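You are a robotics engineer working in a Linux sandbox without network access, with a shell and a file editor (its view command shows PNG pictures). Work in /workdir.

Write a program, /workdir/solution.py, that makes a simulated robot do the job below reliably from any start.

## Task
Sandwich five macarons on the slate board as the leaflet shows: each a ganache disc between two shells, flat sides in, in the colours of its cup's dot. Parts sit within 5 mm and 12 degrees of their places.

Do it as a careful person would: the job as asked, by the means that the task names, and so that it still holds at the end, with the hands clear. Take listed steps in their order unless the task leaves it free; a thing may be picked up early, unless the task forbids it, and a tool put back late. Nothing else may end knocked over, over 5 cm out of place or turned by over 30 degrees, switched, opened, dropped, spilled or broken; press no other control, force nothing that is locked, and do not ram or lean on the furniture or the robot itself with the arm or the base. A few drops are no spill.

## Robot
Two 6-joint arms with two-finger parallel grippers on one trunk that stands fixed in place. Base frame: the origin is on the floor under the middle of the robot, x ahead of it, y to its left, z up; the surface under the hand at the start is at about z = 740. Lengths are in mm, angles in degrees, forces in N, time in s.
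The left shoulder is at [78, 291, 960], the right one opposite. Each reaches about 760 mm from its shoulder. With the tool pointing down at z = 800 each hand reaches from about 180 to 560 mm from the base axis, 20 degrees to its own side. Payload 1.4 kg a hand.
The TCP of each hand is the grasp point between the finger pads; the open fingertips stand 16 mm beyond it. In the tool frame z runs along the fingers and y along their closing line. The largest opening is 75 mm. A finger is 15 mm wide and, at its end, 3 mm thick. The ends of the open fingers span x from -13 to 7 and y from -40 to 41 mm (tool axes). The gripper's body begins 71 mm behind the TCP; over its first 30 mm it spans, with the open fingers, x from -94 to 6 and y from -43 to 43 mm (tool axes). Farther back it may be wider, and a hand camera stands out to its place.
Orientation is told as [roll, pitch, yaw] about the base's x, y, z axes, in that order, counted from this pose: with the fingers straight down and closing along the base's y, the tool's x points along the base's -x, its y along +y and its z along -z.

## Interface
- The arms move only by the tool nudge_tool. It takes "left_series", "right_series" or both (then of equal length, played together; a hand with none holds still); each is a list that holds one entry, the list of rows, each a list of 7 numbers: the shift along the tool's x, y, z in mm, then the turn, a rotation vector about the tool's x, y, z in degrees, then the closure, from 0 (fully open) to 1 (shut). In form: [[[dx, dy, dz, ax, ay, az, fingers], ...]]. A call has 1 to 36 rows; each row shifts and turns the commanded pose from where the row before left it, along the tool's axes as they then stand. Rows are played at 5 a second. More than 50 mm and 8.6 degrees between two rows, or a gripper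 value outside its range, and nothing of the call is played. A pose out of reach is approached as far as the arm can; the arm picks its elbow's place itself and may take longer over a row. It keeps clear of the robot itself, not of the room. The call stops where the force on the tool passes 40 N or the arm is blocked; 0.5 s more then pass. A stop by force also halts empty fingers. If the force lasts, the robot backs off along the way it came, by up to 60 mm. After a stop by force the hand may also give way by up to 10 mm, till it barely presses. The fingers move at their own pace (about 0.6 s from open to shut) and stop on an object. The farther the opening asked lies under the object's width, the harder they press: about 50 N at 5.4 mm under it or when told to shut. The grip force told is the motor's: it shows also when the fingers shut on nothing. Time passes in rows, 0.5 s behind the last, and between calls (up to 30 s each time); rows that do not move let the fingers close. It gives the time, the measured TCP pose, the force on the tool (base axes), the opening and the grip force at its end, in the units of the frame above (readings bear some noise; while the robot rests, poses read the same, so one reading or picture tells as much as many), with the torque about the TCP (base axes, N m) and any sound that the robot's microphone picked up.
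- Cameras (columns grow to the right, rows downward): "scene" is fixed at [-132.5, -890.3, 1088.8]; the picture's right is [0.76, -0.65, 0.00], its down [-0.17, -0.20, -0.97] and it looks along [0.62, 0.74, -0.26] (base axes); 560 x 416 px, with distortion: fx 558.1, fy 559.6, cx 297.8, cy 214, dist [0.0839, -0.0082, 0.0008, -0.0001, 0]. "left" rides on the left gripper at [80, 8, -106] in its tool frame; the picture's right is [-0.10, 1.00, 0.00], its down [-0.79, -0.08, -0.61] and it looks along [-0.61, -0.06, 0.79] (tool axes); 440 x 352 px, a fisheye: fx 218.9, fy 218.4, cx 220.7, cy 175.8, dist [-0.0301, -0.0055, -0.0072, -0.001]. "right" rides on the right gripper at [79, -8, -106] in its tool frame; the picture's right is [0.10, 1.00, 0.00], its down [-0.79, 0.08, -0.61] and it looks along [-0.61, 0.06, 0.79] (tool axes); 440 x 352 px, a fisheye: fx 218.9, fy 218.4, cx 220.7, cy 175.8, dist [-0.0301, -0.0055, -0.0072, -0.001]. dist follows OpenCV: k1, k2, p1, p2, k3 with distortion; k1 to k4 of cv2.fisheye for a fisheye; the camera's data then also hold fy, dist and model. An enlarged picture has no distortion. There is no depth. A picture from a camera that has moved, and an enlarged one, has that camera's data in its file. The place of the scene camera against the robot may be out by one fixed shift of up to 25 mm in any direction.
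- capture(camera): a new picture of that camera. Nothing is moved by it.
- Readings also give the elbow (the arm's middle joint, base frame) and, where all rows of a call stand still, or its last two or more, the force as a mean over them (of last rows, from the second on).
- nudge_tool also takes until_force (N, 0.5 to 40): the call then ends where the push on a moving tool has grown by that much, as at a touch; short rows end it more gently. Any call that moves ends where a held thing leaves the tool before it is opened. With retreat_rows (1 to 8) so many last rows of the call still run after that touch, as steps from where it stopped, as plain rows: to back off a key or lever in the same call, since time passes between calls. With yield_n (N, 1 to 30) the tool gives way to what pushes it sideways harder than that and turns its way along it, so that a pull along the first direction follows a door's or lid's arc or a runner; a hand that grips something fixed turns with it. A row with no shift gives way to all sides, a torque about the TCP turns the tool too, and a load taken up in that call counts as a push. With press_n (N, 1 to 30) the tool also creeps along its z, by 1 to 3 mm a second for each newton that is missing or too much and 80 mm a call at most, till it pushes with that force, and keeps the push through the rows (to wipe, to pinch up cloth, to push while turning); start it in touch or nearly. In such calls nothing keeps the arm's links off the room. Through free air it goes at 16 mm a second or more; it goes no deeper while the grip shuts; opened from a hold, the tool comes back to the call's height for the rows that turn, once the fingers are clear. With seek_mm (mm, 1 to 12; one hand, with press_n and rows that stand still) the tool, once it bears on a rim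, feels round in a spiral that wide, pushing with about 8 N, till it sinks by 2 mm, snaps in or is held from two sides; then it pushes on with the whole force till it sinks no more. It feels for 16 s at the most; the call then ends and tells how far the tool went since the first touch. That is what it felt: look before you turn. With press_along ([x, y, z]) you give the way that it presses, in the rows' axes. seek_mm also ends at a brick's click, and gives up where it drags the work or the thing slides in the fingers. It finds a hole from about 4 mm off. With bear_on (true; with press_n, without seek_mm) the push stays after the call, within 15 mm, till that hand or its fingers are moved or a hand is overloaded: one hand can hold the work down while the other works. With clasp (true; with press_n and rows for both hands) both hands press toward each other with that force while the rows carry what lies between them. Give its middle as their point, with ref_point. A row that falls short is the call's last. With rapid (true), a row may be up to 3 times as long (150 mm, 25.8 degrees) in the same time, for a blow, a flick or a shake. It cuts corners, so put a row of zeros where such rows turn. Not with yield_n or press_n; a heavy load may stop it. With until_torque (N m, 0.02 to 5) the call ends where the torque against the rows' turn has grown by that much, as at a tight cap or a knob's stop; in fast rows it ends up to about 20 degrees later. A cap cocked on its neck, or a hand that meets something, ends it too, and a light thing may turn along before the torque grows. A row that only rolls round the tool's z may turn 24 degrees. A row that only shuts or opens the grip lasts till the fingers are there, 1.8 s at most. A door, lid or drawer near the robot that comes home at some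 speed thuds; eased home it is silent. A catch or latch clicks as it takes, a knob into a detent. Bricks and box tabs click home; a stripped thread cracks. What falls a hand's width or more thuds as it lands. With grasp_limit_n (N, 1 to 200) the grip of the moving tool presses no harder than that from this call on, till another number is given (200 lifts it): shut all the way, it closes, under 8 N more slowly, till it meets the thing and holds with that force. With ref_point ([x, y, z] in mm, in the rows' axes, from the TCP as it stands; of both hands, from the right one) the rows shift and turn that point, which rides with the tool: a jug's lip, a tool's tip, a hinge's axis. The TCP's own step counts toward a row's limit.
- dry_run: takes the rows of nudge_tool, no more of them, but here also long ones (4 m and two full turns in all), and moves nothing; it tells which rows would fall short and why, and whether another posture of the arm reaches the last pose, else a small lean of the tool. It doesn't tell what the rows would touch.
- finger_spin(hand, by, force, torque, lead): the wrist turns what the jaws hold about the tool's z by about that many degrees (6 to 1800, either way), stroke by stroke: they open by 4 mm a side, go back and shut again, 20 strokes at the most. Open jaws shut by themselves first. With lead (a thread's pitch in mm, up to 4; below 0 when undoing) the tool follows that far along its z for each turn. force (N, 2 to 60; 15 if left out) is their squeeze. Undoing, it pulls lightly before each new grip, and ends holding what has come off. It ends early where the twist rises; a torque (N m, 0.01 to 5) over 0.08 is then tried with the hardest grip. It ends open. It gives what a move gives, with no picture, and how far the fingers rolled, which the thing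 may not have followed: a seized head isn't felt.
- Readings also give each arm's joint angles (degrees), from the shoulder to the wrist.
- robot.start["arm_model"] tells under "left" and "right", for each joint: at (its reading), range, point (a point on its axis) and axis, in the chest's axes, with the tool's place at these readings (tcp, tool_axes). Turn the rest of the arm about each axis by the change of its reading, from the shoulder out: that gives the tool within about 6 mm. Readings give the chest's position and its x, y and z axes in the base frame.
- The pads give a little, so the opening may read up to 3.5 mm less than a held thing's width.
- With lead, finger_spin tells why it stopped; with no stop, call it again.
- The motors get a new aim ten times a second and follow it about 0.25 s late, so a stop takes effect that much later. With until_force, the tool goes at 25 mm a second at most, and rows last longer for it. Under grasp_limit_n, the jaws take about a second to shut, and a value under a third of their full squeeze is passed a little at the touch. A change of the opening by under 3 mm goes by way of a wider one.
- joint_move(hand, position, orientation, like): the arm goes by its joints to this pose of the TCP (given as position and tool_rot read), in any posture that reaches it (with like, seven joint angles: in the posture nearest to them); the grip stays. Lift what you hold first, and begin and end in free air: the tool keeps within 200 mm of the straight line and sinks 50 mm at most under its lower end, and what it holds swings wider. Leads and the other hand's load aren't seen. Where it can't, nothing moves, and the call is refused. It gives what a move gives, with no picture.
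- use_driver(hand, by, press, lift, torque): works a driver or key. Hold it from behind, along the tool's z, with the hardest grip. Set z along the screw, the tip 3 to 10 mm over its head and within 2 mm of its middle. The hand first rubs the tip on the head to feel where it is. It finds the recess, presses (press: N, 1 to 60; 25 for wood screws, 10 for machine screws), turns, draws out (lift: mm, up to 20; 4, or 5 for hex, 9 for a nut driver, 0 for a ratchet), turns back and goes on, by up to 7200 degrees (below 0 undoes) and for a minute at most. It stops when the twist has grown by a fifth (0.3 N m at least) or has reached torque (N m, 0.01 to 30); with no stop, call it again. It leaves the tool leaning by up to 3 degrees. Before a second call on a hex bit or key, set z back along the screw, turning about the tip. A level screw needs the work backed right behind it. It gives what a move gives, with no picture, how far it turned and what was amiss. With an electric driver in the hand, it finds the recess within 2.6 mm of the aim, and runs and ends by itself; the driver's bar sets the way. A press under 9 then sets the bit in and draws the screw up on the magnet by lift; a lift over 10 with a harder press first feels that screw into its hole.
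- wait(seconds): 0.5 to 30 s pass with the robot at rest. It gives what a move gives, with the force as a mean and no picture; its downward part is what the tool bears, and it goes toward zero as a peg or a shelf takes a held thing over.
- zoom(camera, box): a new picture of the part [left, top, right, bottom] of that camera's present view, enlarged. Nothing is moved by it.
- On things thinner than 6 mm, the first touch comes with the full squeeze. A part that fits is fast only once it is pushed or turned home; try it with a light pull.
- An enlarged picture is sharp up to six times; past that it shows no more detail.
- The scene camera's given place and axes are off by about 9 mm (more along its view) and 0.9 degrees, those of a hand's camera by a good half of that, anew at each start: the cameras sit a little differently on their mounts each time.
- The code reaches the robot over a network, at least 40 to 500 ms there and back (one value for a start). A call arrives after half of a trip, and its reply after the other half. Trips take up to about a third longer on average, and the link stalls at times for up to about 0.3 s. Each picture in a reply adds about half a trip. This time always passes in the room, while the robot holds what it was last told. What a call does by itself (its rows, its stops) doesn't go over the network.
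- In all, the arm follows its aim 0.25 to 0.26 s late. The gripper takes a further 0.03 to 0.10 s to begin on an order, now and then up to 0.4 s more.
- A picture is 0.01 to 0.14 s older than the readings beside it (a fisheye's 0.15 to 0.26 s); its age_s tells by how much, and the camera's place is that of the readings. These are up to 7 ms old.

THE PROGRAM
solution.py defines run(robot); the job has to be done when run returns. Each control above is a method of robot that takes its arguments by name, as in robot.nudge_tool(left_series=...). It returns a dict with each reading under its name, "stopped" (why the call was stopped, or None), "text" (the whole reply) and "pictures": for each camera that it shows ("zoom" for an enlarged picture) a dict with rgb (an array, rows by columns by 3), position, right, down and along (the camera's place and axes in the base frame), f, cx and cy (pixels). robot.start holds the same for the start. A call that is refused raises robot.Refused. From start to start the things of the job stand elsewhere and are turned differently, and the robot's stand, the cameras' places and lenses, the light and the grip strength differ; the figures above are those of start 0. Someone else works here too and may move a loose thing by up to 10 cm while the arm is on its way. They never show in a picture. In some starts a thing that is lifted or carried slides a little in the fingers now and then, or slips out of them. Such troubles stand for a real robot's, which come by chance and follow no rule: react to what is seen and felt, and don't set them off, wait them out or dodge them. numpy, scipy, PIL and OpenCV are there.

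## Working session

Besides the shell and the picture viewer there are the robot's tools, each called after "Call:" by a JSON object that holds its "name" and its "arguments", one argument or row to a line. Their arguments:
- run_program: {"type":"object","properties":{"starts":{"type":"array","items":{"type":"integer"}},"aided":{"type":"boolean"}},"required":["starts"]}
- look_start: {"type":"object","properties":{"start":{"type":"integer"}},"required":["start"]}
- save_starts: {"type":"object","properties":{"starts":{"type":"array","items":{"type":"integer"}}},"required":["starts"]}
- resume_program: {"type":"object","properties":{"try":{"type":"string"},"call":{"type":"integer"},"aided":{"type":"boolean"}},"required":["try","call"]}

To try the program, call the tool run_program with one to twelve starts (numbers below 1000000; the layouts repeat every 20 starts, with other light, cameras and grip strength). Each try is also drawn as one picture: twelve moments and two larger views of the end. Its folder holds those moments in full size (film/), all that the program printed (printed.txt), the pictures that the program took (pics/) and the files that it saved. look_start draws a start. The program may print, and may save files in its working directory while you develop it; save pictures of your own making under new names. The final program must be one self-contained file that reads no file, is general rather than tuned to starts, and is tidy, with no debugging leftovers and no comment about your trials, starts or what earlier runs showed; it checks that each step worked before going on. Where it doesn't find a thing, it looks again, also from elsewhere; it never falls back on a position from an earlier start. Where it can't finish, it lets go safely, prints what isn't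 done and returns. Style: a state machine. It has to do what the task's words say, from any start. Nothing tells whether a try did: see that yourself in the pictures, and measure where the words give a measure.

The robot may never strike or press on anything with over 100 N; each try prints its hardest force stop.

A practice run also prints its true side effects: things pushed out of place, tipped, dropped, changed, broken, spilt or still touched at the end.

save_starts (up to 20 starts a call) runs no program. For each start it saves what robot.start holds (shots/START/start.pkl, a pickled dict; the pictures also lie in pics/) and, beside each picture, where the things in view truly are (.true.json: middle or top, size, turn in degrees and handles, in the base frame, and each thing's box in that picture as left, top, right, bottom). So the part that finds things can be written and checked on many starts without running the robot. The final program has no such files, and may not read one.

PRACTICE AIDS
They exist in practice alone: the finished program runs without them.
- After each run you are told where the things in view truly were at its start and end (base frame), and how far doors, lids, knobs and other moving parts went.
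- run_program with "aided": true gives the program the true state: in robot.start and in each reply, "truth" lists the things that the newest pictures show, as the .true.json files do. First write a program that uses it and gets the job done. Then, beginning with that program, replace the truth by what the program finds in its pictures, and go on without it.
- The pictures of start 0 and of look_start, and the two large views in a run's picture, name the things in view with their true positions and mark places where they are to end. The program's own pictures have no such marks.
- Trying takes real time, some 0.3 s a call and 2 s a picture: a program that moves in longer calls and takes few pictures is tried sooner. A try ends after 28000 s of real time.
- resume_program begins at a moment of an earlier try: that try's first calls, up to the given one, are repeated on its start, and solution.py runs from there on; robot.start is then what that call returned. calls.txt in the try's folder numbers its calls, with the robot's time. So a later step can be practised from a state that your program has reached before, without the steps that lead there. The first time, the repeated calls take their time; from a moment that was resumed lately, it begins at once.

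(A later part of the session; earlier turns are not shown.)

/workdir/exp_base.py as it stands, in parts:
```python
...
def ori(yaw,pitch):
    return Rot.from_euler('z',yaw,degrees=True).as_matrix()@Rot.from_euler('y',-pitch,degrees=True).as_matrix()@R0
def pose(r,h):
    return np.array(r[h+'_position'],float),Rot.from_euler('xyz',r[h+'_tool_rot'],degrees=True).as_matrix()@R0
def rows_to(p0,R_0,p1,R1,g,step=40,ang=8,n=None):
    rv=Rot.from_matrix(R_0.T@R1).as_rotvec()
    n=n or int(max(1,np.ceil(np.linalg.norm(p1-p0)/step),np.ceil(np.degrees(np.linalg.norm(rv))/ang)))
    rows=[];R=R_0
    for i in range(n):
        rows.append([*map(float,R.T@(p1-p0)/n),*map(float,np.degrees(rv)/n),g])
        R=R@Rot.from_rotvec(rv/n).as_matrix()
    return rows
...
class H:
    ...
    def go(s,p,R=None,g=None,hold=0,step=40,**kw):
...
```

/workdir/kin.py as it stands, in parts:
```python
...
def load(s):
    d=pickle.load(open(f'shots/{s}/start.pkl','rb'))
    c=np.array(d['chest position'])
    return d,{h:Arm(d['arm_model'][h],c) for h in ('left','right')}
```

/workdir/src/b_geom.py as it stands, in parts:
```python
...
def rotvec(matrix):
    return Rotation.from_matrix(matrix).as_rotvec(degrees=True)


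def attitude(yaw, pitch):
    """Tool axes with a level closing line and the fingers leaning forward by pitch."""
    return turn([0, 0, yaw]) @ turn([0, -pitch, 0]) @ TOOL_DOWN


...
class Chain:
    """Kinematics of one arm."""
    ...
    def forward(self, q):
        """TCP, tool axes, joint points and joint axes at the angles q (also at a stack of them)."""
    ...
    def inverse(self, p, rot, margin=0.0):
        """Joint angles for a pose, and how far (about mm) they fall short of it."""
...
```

```bash
cd /workdir; cat exp_base.py src/a_head.py src/b_geom.py > solution.py; cat >> solution.py <<'E'
def run(robot):
    t0=time.time()
    R=H(robot,'right'); ch=Chain(robot.start['arm_model']['right'],np.array(robot.start['chest position']))
    def note(s):
        qc=ch.inverse(R.p,R.R)[0]; qm=ch.inverse(*pose(R.r,'right'))[0]
        print('    ',s,'dq',(qm-qc).round(2),'wall',round(time.time()-t0,1),file=FLOG)
    P=np.array([300,-380,800.]); O=ori(0,15)
    R.go(P,O,hold=3); note('arrive')
    for k in range(3): R.go(R.p,hold=3); note('hold')
    r=robot.wait(seconds=5); R.r=r; note('wait')
    for k in range(6): R.go(R.p+[0,0,-1],hold=1); note('z-1')
    for k in range(6): R.go(R.p+[0,1,0],hold=1); note('y+1')
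    for k in range(6): R.go(R.p+[0,-1,0],hold=1); note('y-1')
    for tgt in (P+[20,20,20],P+[20,20,-10],P+[0,-10,20],P+[0,-10,-10]):
        R.go(tgt,O,hold=2,step=10); note('go')
        for k in range(4):
            pm,Rm=pose(R.r,'right'); R.go(R.p+tgt-pm,O@Rm.T@R.R,hold=1); print('       miss',(pose(R.r,'right')[0]-tgt).round(1),rotvec(pose(R.r,'right')[1]@O.T).round(1),file=FLOG)
    # dither
    for tgt in (P+[20,20,20],P+[20,20,-10],P+[0,-10,20],P+[0,-10,-10]):
        R.go(tgt,O,hold=0,step=10)
        q=ch.inverse(tgt,O)[0]; rows=[]; p,Q=ch.forward(q)[:2]
        for a in (1,-.85,.7,-.55,.4,-.25,0):
            p2,Q2=ch.forward(q+a*np.array([.6,.6,-.6,.9,.9,.9]))[:2]
            rows+=rows_to(p,Q,p2,Q2,0.)+[[0]*7]; p,Q=p2,Q2
        R.r=robot.nudge_tool(right_series=[rows]); note('dither'); print('       miss',(pose(R.r,'right')[0]-tgt).round(1),file=FLOG)
    # touch the table
    R.go([260,-380,775],O,g=0.3,hold=3)
    for k in range(14): R.go(R.p+[0,0,-2.5],hold=1)
    R.go(R.p+[0,0,35],hold=2)
    r=R.go(R.p+[0,0,-35],step=2,until_force=5); print(r['text'][-400:],file=FLOG)
    R.go(R.p,hold=1); R.go(R.p+[0,0,30],hold=2)
    print('wall',time.time()-t0)
E
```

```text
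(no output)
```

Call:
{"name": "run_program", "arguments": {
  "starts": [1]
}}

```text
start 1: the program ran to its end; ended at 100 s after 70 calls; force stops 0; side effects: none; picture: runs/006_start1/film.png
truly, at the start (base frame, mm): slate board middle [413.0, -183.0, 749.0], turned -91.0 degrees; green shell middle [479.0, 107.0, 749.0], turned 86.0 degrees; chocolate ganache disc middle [409.0, -584.0, 748.0], turned 179.0 degrees; green shell middle [484.0, 174.0, 749.0], turned -94.0 degrees; yellow shell middle [279.0, 121.0, 749.0], turned 86.0 degrees; mango ganache disc middle [362.0, -506.0, 748.0], turned -97.0 degrees; yellow shell middle [283.0, 189.0, 749.0], turned -94.0 degrees; purple shell middle [412.0, 111.0, 749.0], turned 86.0 degrees; vanilla ganache disc middle [353.0, -571.0, 748.0], turned -97.0 degrees; purple shell middle [417.0, 179.0, 749.0], turned -94.0 degrees; brown shell middle [546.0, 102.0, 749.0], turned 86.0 degrees; caramel ganache disc middle [494.0, -523.0, 748.0], turned -97.0 degrees; brown shell middle [551.0, 170.0, 749.0], turned -94.0 degrees; blue shell middle [345.0, 116.0, 749.0], turned 86.0 degrees; raspberry ganache disc middle [428.0, -514.0, 748.0], turned -97.0 degrees; blue shell middle [350.0, 184.0, 749.0], turned -94.0 degrees
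truly, at the end (base frame, mm): slate board middle [413.0, -183.0, 749.0], turned -91.0 degrees; green shell middle [479.0, 107.0, 749.0], turned 86.0 degrees; chocolate ganache disc middle [409.0, -584.0, 748.0], turned 179.0 degrees; green shell middle [484.0, 174.0, 749.0], turned -94.0 degrees; yellow shell middle [279.0, 121.0, 749.0], turned 86.0 degrees; mango ganache disc middle [362.0, -506.0, 748.0], turned -97.0 degrees; yellow shell middle [283.0, 189.0, 749.0], turned -94.0 degrees; purple shell middle [412.0, 111.0, 749.0], turned 86.0 degrees; vanilla ganache disc middle [353.0, -571.0, 748.0], turned -97.0 degrees; purple shell middle [417.0, 179.0, 749.0], turned -94.0 degrees; brown shell middle [546.0, 102.0, 749.0], turned 86.0 degrees; caramel ganache disc middle [494.0, -523.0, 748.0], turned -97.0 degrees; brown shell middle [551.0, 170.0, 749.0], turned -94.0 degrees; blue shell middle [345.0, 116.0, 749.0], turned 86.0 degrees; raspberry ganache disc middle [428.0, -514.0, 748.0], turned -97.0 degrees; blue shell middle [350.0, 184.0, 749.0], turned -94.0 degrees
wall 77.79652690887451
```

```bash
cd /workdir; sed 's/right cmd//; s/ None$//; s/  */ /g; s/ w [0-9. ]*t / t /' runs/006*/log.txt | awk '/miss/{print; next} /dq/{print prev, $0; prev=""; next} {if (prev ~ /\[ ?260/ || prev ~ /^[a-z]/) print prev; prev=$0} END{print prev}' | cut -c1-190
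```

```text
 [ 300. -380. 800.] err [-1.9 -1.1 0.1] rot [-0.4 0.4 -0.1] F [0.1, 0.7, 0.8] t 2.2  arrive dq [-0.04 -0.1 0.07 0.3 0.49 -0.06] wall 1.2
 [ 300. -380. 800.] err [-1.7 -1.4 0.1] rot [-0.4 0.4 -0.1] F [-1.1, -0.7, 0.9] t 3.7  hold dq [-0.09 -0.05 -0. 0.31 0.48 -0.11] wall 2.0
 [ 300. -380. 800.] err [-1.6 -1.4 0.2] rot [-0.4 0.4 -0.1] F [-0.3, -0.2, 0.0] t 5.2  hold dq [-0.08 -0.05 -0.03 0.34 0.48 -0.1 ] wall 2.9
 [ 300. -380. 800.] err [-1.6 -1.5 0.2] rot [-0.4 0.4 -0.1] F [0.2, -0.4, 0.3] t 6.6  hold dq [-0.1 -0.04 -0.04 0.35 0.48 -0.12] wall 4.3
  wait dq [-0.09 -0. -0.08 0.35 0.48 -0.11] wall 6.7
 [ 300. -380. 799.] err [-1.6 -1.1 0.8] rot [-0.4 0.5 -0.1] F [-1.1, -0.7, 0.8] t 13.3  z-1 dq [ 0.01 -0.11 -0.16 0.62 0.54 -0.02] wall 7.9
 [ 300. -380. 798.] err [-2.1 -0.8 0.2] rot [-0.4 0.5 -0.1] F [-0.4, -0.3, 0.9] t 14.4  z-1 dq [ 0.03 -0.11 0.03 0.43 0.54 0. ] wall 8.6
 [ 300. -380. 797.] err [-2. -0.7 0.5] rot [-0.4 0.5 -0.1] F [0.2, -0.7, -0.1] t 15.5  z-1 dq [ 0.06 -0.15 -0.01 0.51 0.55 0.03] wall 9.3
 [ 300. -380. 796.] err [-1.7 -1.2 -0.2] rot [-0.4 0.5 -0.1] F [0.0, 1.0, 1.3] t 16.6  z-1 dq [-0.02 0.07 -0.05 0.34 0.53 -0.05] wall 9.8
 [ 300. -380. 795.] err [-1.4 -1.3 -0.4] rot [-0.4 0.5 -0.1] F [-0.5, 1.1, 0.6] t 17.6  z-1 dq [-0.02 0.17 -0.11 0.3 0.53 -0.05] wall 10.4
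 [ 300. -380. 794.] err [-1.4 -1.3 0.5] rot [-0.4 0.5 -0.1] F [0.1, -0.5, 1.1] t 18.7  z-1 dq [-0.02 -0.01 -0.19 0.55 0.53 -0.05] wall 11.7
 [ 300. -379. 794.] err [-1.5 -1.9 0.2] rot [-0.4 0.5 -0. ] F [-0.3, -0.7, 0.4] t 19.8  y+1 dq [-0.16 0.07 -0.19 0.49 0.47 -0.28] wall 12.6
 [ 300. -378. 794.] err [-0.9 -1.7 0. ] rot [-0.4 0.4 0.2] F [-0.1, -1.0, -0.2] t 20.9  y+1 dq [-0.09 0.14 -0.2 0.35 0.41 -0.41] wall 13.2
 [ 300. -377. 794.] err [-2.1 -0.8 -0.8] rot [-0.2 0.6 0.2] F [1.0, -1.0, 0.6] t 22.0  y+1 dq [-0.07 0.21 -0.05 0.38 0.28 -0.4 ] wall 13.9
 [ 300. -376. 794.] err [-1.9 -0.1 -0.7] rot [-0.2 0.6 0.2] F [1.1, -1.1, -0.4] t 23.1  y+1 dq [ 0.1 0.19 -0.05 0.4 0.32 -0.24] wall 14.5
 [ 300. -375. 794.] err [-1.9 -1. -0.8] rot [-0.2 0.6 0.2] F [1.9, -1.1, -0.3] t 24.1  y+1 dq [-0.1 0.26 -0.11 0.4 0.27 -0.43] wall 15.7
 [ 300. -374. 794.] err [-1.6 -1. -0.4] rot [-0.2 0.5 0.2] F [1.5, -1.3, -0.9] t 25.2  y+1 dq [-0.1 0.16 -0.11 0.4 0.24 -0.42] wall 16.4
 [ 300. -375. 794.] err [-1.7 0.1 -0.4] rot [-0.2 0.5 0.2] F [0.7, 0.2, -0.3] t 26.2  y-1 dq [ 0.14 0.08 -0.01 0.36 0.3 -0.19] wall 17.0
 [ 300. -376. 794.] err [-1.9 -0.2 -0.5] rot [-0.2 0.5 -0.1] F [0.0, 0.1, 0.2] t 27.3  y-1 dq [0.06 0.08 0.03 0.31 0.35 0.02] wall 17.6
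 [ 300. -377. 794.] err [-1.6 -0.1 0. ] rot [-0.2 0.4 -0.2] F [-1.0, 1.1, -1.1] t 28.4  y-1 dq [ 0.08 -0.05 0.02 0.33 0.35 0.15] wall 18.3
 [ 300. -378. 794.] err [-1.9 -0.4 -0.3] rot [-0.2 0.4 -0.5] F [-0.8, -0.2, 0.9] t 29.4  y-1 dq [-0.01 -0.02 0.1 0.22 0.41 0.35] wall 19.4
 [ 300. -379. 794.] err [-1.7 0.1 0. ] rot [-0.2 0.4 -0.5] F [-0.9, 0.0, 0.7] t 30.5  y-1 dq [ 0.11 -0.08 0.07 0.29 0.44 0.47] wall 19.9
 [ 300. -380. 794.] err [-1.8 -0.8 0.4] rot [-0.3 0.3 -0.5] F [-1.1, 1.1, 1.1] t 31.6  y-1 dq [-0.05 -0.21 0.11 0.27 0.46 0.32] wall 20.6
 [ 320. -360. 820.] err [ 0.2 0. -1.4] rot [ 0.1 -0.2 0.3] F [0.3, -0.6, -0.9] t 33.4  go dq [-0.08 0.13 0.27 -0.55 -0.24 -0.36] wall 21.6
 miss [ 0.3 -0.3 -0.5] [ 0.1 -0.2 0.3]
 miss [0.4 0.1 0.5] [-0. -0.1 -0.3]
 miss [0.5 0.1 0.6] [-0. -0.1 -0.3]
 miss [-0.3 -0.1 0.8] [ 0.1 0.2 -0.4]
 [ 320. -360. 790.] err [-1.1 0.1 1.7] rot [ 0.1 0.4 -0.3] F [0.5, -0.8, 0.6] t 39.6  go dq [-0.04 -0.24 -0.29 0.93 0.05 0.23] wall 26.2
 miss [-1.1 -0.7 -0.2] [ 0.1 0.1 -0.2]
 miss [-0.3 0. -0.7] [ 0. -0.1 0.1]
 miss [-0.3 0. -0.7] [ 0. -0.1 0.1]
 miss [ 0.9 0.4 -0.3] [-0.1 -0.2 0.3]
 [ 300. -390. 820.] err [-0.7 -2. -1.3] rot [-0.5 -0.2 -0.5] F [0.4, 0.2, -1.1] t 46.0  go dq [-0.22 -0.06 0.49 -0.8 0.45 0.21] wall 31.2
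 miss [ 0.9 -0.3 1.1] [ 0.2 -0.1 -0. ]
 miss [1. 1. 0.8] [ 0.2 -0.1 0.2]
 miss [-0.2 1.5 -0.3] [0.2 0.2 0.3]
 miss [-0.8 0.8 -0.3] [0.2 0.3 0.1]
 [ 300. -390. 790.] err [-0.6 1.4 1.2] rot [0.2 0.2 0.3] F [0.1, -0.3, 1.7] t 52.0  go dq [ 0.17 -0.25 -0.11 0.62 -0.13 -0.05] wall 36.3
 miss [-0.6 0. -0.5] [ 0.1 0.1 -0.1]
 miss [-0.5 -0.1 -0.4] [ 0.1 0.1 -0.1]
 miss [-0.5 -0.1 -0.4] [ 0.1 0.1 -0.1]
 miss [0.6 0.5 0. ] [-0.1 -0.1 0.2]
 [ 320. -360. 820.] err [ 2.9 -0.8 -1.7] rot [-0.1 -0.8 0.7] F [0.3, -0.4, -1.0] t 57.9  dither dq [ 0.19 0.03 -0. 0.03 0.24 0.09] wall 44.7
 miss [-0.1 0.3 -0.1]
 [ 320. -360. 790.] err [-2.7 0.3 1.3] rot [0. 0.8 0. ] F [0.2, 0.1, 1.3] t 62.6  dither dq [ 0.04 0.26 -0.04 -0.24 0.08 -0.05] wall 48.3
 miss [ 0.5 -0.2 -0.9]
 [ 300. -390. 820.] err [ 1.1 -0.4 -1.5] rot [-0.6 -0.4 -0.7] F [0.0, -0.3, -1.8] t 67.8  dither dq [-0.01 -0.2 0.12 -0.16 0.05 0.11] wall 52.8
 miss [ 0.2 -0.2 0.4]
 [ 300. -390. 790.] err [-4.6 1. 0.8] rot [ 0.2 0.7 -0.1] F [-0.2, 0.5, 0.3] t 72.5  dither dq [-0. 0.09 0.05 -0.19 0.12 0.1 ] wall 57.1
 miss [ 0. -0.3 -0.5]
 [ 260. -380. 775.] err [12.7 -3.3 5.6] rot [ 0.2 0.9 -0.5] F [1.9, -0.7, 0.0] t 77.1
 [ 260. -380. 772.5] err [13.9 -3.6 8. ] rot [ 0. 0.6 -0.6] F [0.7, 0.2, 0.2] t 78.1
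 [ 260. -380. 770.] err [13.9 -3.6 10.5] rot [ 0. 0.6 -0.6] F [1.0, -0.1, -1.4] t 79.4
 [ 260. -380. 767.5] err [13.8 -3.6 13. ] rot [ 0. 0.6 -0.6] F [1.7, -0.8, -0.3] t 80.5
 [ 260. -380. 765.] err [14.2 -3.8 15.3] rot [ 0. 0.5 -0.6] F [1.1, 0.2, -0.4] t 81.6
 [ 260. -380. 762.5] err [14.2 -3.8 17.8] rot [ 0. 0.5 -0.6] F [-0.2, 0.1, 1.0] t 82.6
 [ 260. -380. 760.] err [14.1 -3.8 20.3] rot [ 0. 0.5 -0.6] F [0.8, 0.3, -0.9] t 83.7
 [ 260. -380. 757.5] err [14.1 -3.8 22.8] rot [ 0. 0.5 -0.6] F [0.2, -0.2, 0.0] t 84.7
 [ 260. -380. 755.] err [14.1 -3.8 25.3] rot [ 0. 0.5 -0.6] F [0.3, 0.3, 0.1] t 85.8
 [ 260. -380. 752.5] err [14. -3.8 27.7] rot [ 0. 0.5 -0.6] F [0.2, -0.2, -0.1] t 86.8
 [ 260. -380. 750.] err [14. -3.8 30.2] rot [ 0. 0.5 -0.6] F [1.1, -0.4, -1.4] t 87.9
 [ 260. -380. 747.5] err [14. -3.8 32.7] rot [ 0. 0.5 -0.6] F [0.0, 0.3, 0.5] t 89.0
 [ 260. -380. 745.] err [14. -3.8 35.2] rot [ 0. 0.5 -0.6] F [-0.3, -0.3, 0.3] t 90.1
 [ 260. -380. 742.5] err [13.9 -3.8 37.7] rot [ 0. 0.5 -0.6] F [-0.2, 0.0, 0.6] t 91.2
 [ 260. -380. 740.] err [13.9 -3.8 40.2] rot [ 0. 0.5 -0.6] F [1.0, -0.4, -0.2] t 92.2
 [ 260. -380. 775.] err [14.2 -4. 39.9] rot [-0.3 -0.1 -0.6] F [-0.7, 0.8, -1.5] t 93.5
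 [ 260. -380. 740.] err [14. -3.9 40.8] rot [ 0. 0.5 -0.4] F [0.0, -0.1, 0.4] t 97.8
right_wrist_force: [0.0, -0.1, 0.4]
right_ft_torque: [-0.01, 0.04, -0.03]
right_grip_width: 52.9
right_grasp_force: 0.0
right_joint angles: [-21.3, 7.7, 0.0, 147.3, 11.3, 84.9, -20.3]
right_elbow: [112.0, -319.9, 1221.8]
right joints allow a turn about the tool's z of: [130.0, -100.0]
chest position: [0.2, 0.1, 959.9]
chest axes: [[1.0, 0.0, 0.0], [0.0, 1.0, 0.0], [0.0, 0.0, 1.0]]
 [ 260. -380. 740.] err [14.4 -4.1 40.8] rot [-0.1 0.3 -0.4] F [1.3, -0.7, 1.0] t 98.8
 [ 260. -380. 770.] err [15.6 -4. 39.9] rot [-0.3 -0.1 -0.5] F [0.3, -0.5, -0.7] t 100.1
```

```bash
cd /workdir; cat exp_base.py src/a_head.py src/b_geom.py > solution.py; cat >> solution.py <<'E'
def run(robot):
    t0=time.time()
    L=H(robot,'left'); out=[]
    first=True
    for y in (300,200,50):
      for yaw in (-60,-30,0,30,60):
        for pitch in (-10,0,10,20,30,42):
            if y!=300 and yaw>0 or y==50 and pitch<0: continue
            O=ori(yaw,pitch); p,Q=L.p,L.R; rows=[]
            xs=list(range(420,130,-10))
            for tp in [np.array([440,y,860.])]+[np.array([x,y,760.]) for x in xs]:
                rows+=rows_to(p,Q,tp,O,0.,n=1); p,Q=tp,O
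            r=robot.dry_run(left_series=[rows])
            if first: print(r); first=False
            out.append((y,yaw,pitch,r['text']))
    pickle.dump(out,open('dry.pkl','wb'))
    print('wall',time.time()-t0)
E
```

```text
(no output)
```

Call:
{"name": "run_program", "arguments": {
  "starts": [13]
}}

```text
start 13: the program ran to its end; ended at 20 s after 63 calls; force stops 0; side effects: none; picture: runs/007_start13/film.png
truly, at the start (base frame, mm): slate board middle [339.0, -118.0, 749.0], turned -87.0 degrees; green shell middle [418.0, 216.0, 749.0], turned 86.0 degrees; chocolate ganache disc middle [424.0, -485.0, 748.0], turned -93.0 degrees; green shell middle [422.0, 301.0, 749.0], turned 63.0 degrees; yellow shell middle [218.0, 229.0, 749.0], turned 86.0 degrees; mango ganache disc middle [361.0, -415.0, 748.0], turned -93.0 degrees; yellow shell middle [222.0, 297.0, 749.0], turned -94.0 degrees; purple shell middle [351.0, 221.0, 749.0], turned 86.0 degrees; vanilla ganache disc middle [357.0, -481.0, 748.0], turned -93.0 degrees; purple shell middle [356.0, 288.0, 749.0], turned -94.0 degrees; brown shell middle [485.0, 212.0, 749.0], turned 86.0 degrees; caramel ganache disc middle [494.0, -422.0, 748.0], turned -93.0 degrees; brown shell middle [490.0, 280.0, 749.0], turned -94.0 degrees; blue shell middle [285.0, 225.0, 749.0], turned 86.0 degrees; raspberry ganache disc middle [428.0, -419.0, 748.0], turned -93.0 degrees; blue shell middle [289.0, 293.0, 749.0], turned -94.0 degrees
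truly, at the end (base frame, mm): slate board middle [339.0, -118.0, 749.0], turned -87.0 degrees; green shell middle [418.0, 216.0, 749.0], turned 86.0 degrees; chocolate ganache disc middle [424.0, -485.0, 748.0], turned -93.0 degrees; green shell middle [422.0, 301.0, 749.0], turned 63.0 degrees; yellow shell middle [218.0, 229.0, 749.0], turned 86.0 degrees; mango ganache disc middle [361.0, -415.0, 748.0], turned -93.0 degrees; yellow shell middle [222.0, 297.0, 749.0], turned -94.0 degrees; purple shell middle [351.0, 221.0, 749.0], turned 86.0 degrees; vanilla ganache disc middle [357.0, -481.0, 748.0], turned -93.0 degrees; purple shell middle [356.0, 288.0, 749.0], turned -94.0 degrees; brown shell middle [485.0, 212.0, 749.0], turned 86.0 degrees; caramel ganache disc middle [494.0, -422.0, 748.0], turned -93.0 degrees; brown shell middle [490.0, 280.0, 749.0], turned -94.0 degrees; blue shell middle [285.0, 225.0, 749.0], turned 86.0 degrees; raspberry ganache disc middle [428.0, -419.0, 748.0], turned -93.0 degrees; blue shell middle [289.0, 293.0, 749.0], turned -94.0 degrees
{'stopped': None, 'text': "left hand would fall short: row 23, 24, 25, 26, 27, 28, 29, 30 (row 23: the arm would meet the robot's body; short by 9.0 mm and 0.0 degrees; no clear posture reaches the last pose from here)", 'left hand would fall short': "row 23, 24, 25, 26, 27, 28, 29, 30 (row 23: the arm would meet the robot's body; short by 9.0 mm and 0.0 degrees; no clear posture reaches the last pose from here)", 'pictures': {}}
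wall 39.40764856338501
```

```bash
cd /workdir; python3 - <<'E'
import pickle,glob
o=pickle.load(open(glob.glob('runs/007*')[0]+'/dry.pkl','rb'))
for k in (3,5,13,17): print(o[k])
E
```

```text
(300, -60, 20, "left hand would fall short: row 21, 22, 23, 24, 25, 26, 27, 28, 29, 30 (row 21: the arm would meet the robot's body; short by 4.0 mm and 0.0 degrees; no clear posture reaches the last pose from here)")
(300, -60, 42, "left hand would fall short: row 20, 21, 22, 23, 24, 25, 26, 27, 28, 29, 30 (row 20: the arm would meet the robot's body; short by 5.0 mm and 0.0 degrees; no clear posture reaches the last pose from here)")
(300, 0, 0, "left hand would fall short: row 24, 25, 26, 27, 28, 29, 30 (row 24: the arm would meet the robot's body; short by 6.0 mm and 0.0 degrees; no clear posture reaches the last pose from here)")
(300, 0, 42, "left hand would fall short: row 13, 14, 15, 16, 17, 18, 19, 20, 21, 22, 23, 24, 25, 26, 27, 28, 29, 30 (row 13: the arm would meet the robot's body; short by 11.0 mm and 0.0 degrees; no clear posture reaches the last pose from here)")
```

```bash
cd /workdir; python3 - <<'E'
import pickle,glob,re,collections
exec(open('src/a_head.py').read()+open('src/b_geom.py').read())
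o=pickle.load(open(glob.glob('runs/007*')[0]+'/dry.pkl','rb'))
d=pickle.load(open('shots/13/start.pkl','rb')); ch=Chain(d['arm_model']['left'],np.array(d['chest position']))
T=collections.defaultdict(list)
for y,yaw,pitch,t in o:
    m=re.search(r'\(row (\d+): (.*?); short by ([\d.]+)',t)
    if not m: T[y,yaw].append(f'{pitch}:ok'); continue
    x=420-(int(m[1])-2)*10+float(m[3])
    O=attitude(yaw,pitch); q,e=ch.inverse(np.array([x,y,760.]),O); p,R,P,A=ch.forward(q)
    cam=p+R@[88,8,-117]
    T[y,yaw].append(f"{pitch}:{x:.0f}{'' if 'body' in m[2] else '!'} c{cam[0]:.0f},{cam[2]:.0f} w{P[3][0]:.0f},{P[4][0]:.0f}")
for k,v in T.items(): print(k,' | '.join(v))
E
```

```text
(300, -60) -10:219 c193,891 w264,292 | 0:223 c186,877 w245,284 | 10:228 c181,860 w228,274 | 20:234 c180,840 w215,265 | 30:240 c180,817 w206,255 | 42:245 c180,788 w200,241
(300, -30) -10:193 c140,891 w267,294 | 0:203 c131,877 w241,280 | 10:264 c175,860 w265,315 | 20:284 c182,840 w249,308 | 30:294 c181,817 w224,291 | 42:300 c180,788 w192,264
(300, 0) -10:180 c114,891 w265,291 | 0:206 c118,877 w250,289 | 10:280 c173,860 w282,333 | 20:302 c179,840 w261,324 | 30:315 c180,817 w233,304 | 42:321 c177,788 w193,272
(300, 30) -10:193 c132,891 w268,294 | 0:202 c122,877 w240,279 | 10:270 c173,860 w271,322 | 20:291 c181,840 w256,315 | 30:302 c181,817 w232,299 | 42:307 c179,788 w199,271
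(300, 60) -10:217 c177,891 w262,290 | 0:222 c171,877 w244,283 | 10:237 c177,860 w237,283 | 20:251 c183,840 w232,282 | 30:257 c183,817 w222,272 | 42:259 c180,788 w212,256
(200, -60) -10:217 c191,891 w262,283 | 0:223 c186,877 w245,277 | 10:228 c181,860 w226,268 | 20:234 c180,840 w207,260 | 30:240 c180,817 w189,251 | 42:245 c180,788 w168,239
(200, -30) -10:192 c139,891 w265,286 | 0:202 c130,877 w240,273 | 10:264 c175,860 w265,311 | 20:284 c182,840 w247,305 | 30:294 c181,817 w221,287 | 42:300 c180,788 w186,260
(200, 0) -10:164 c98,891 w246,270 | 0:192 c104,877 w236,270 | 10:280 c173,860 w284,330 | 20:303 c180,840 w266,322 | 30:315 c180,817 w239,302 | 42:321 c177,788 w202,270
(50, -60) 0:222 c185,877 w244,265 | 10:227 c180,860 w227,256 | 20:234 c180,840 w212,248 | 30:241 c181,817 w196,239 | 42:245 c180,788 w175,224
(50, -30) 0:201 c129,877 w239,261 | 10:264 c175,860 w269,302 | 20:284 c182,840 w255,295 | 30:294 c181,817 w232,278 | 42:300 c180,788 w202,251
(50, 0) 0:171 c83,877 w215,236 | 10:279 c172,860 w287,320 | 20:302 c179,840 w275,312 | 30:315 c180,817 w253,294 | 42:321 c177,788 w222,263
```

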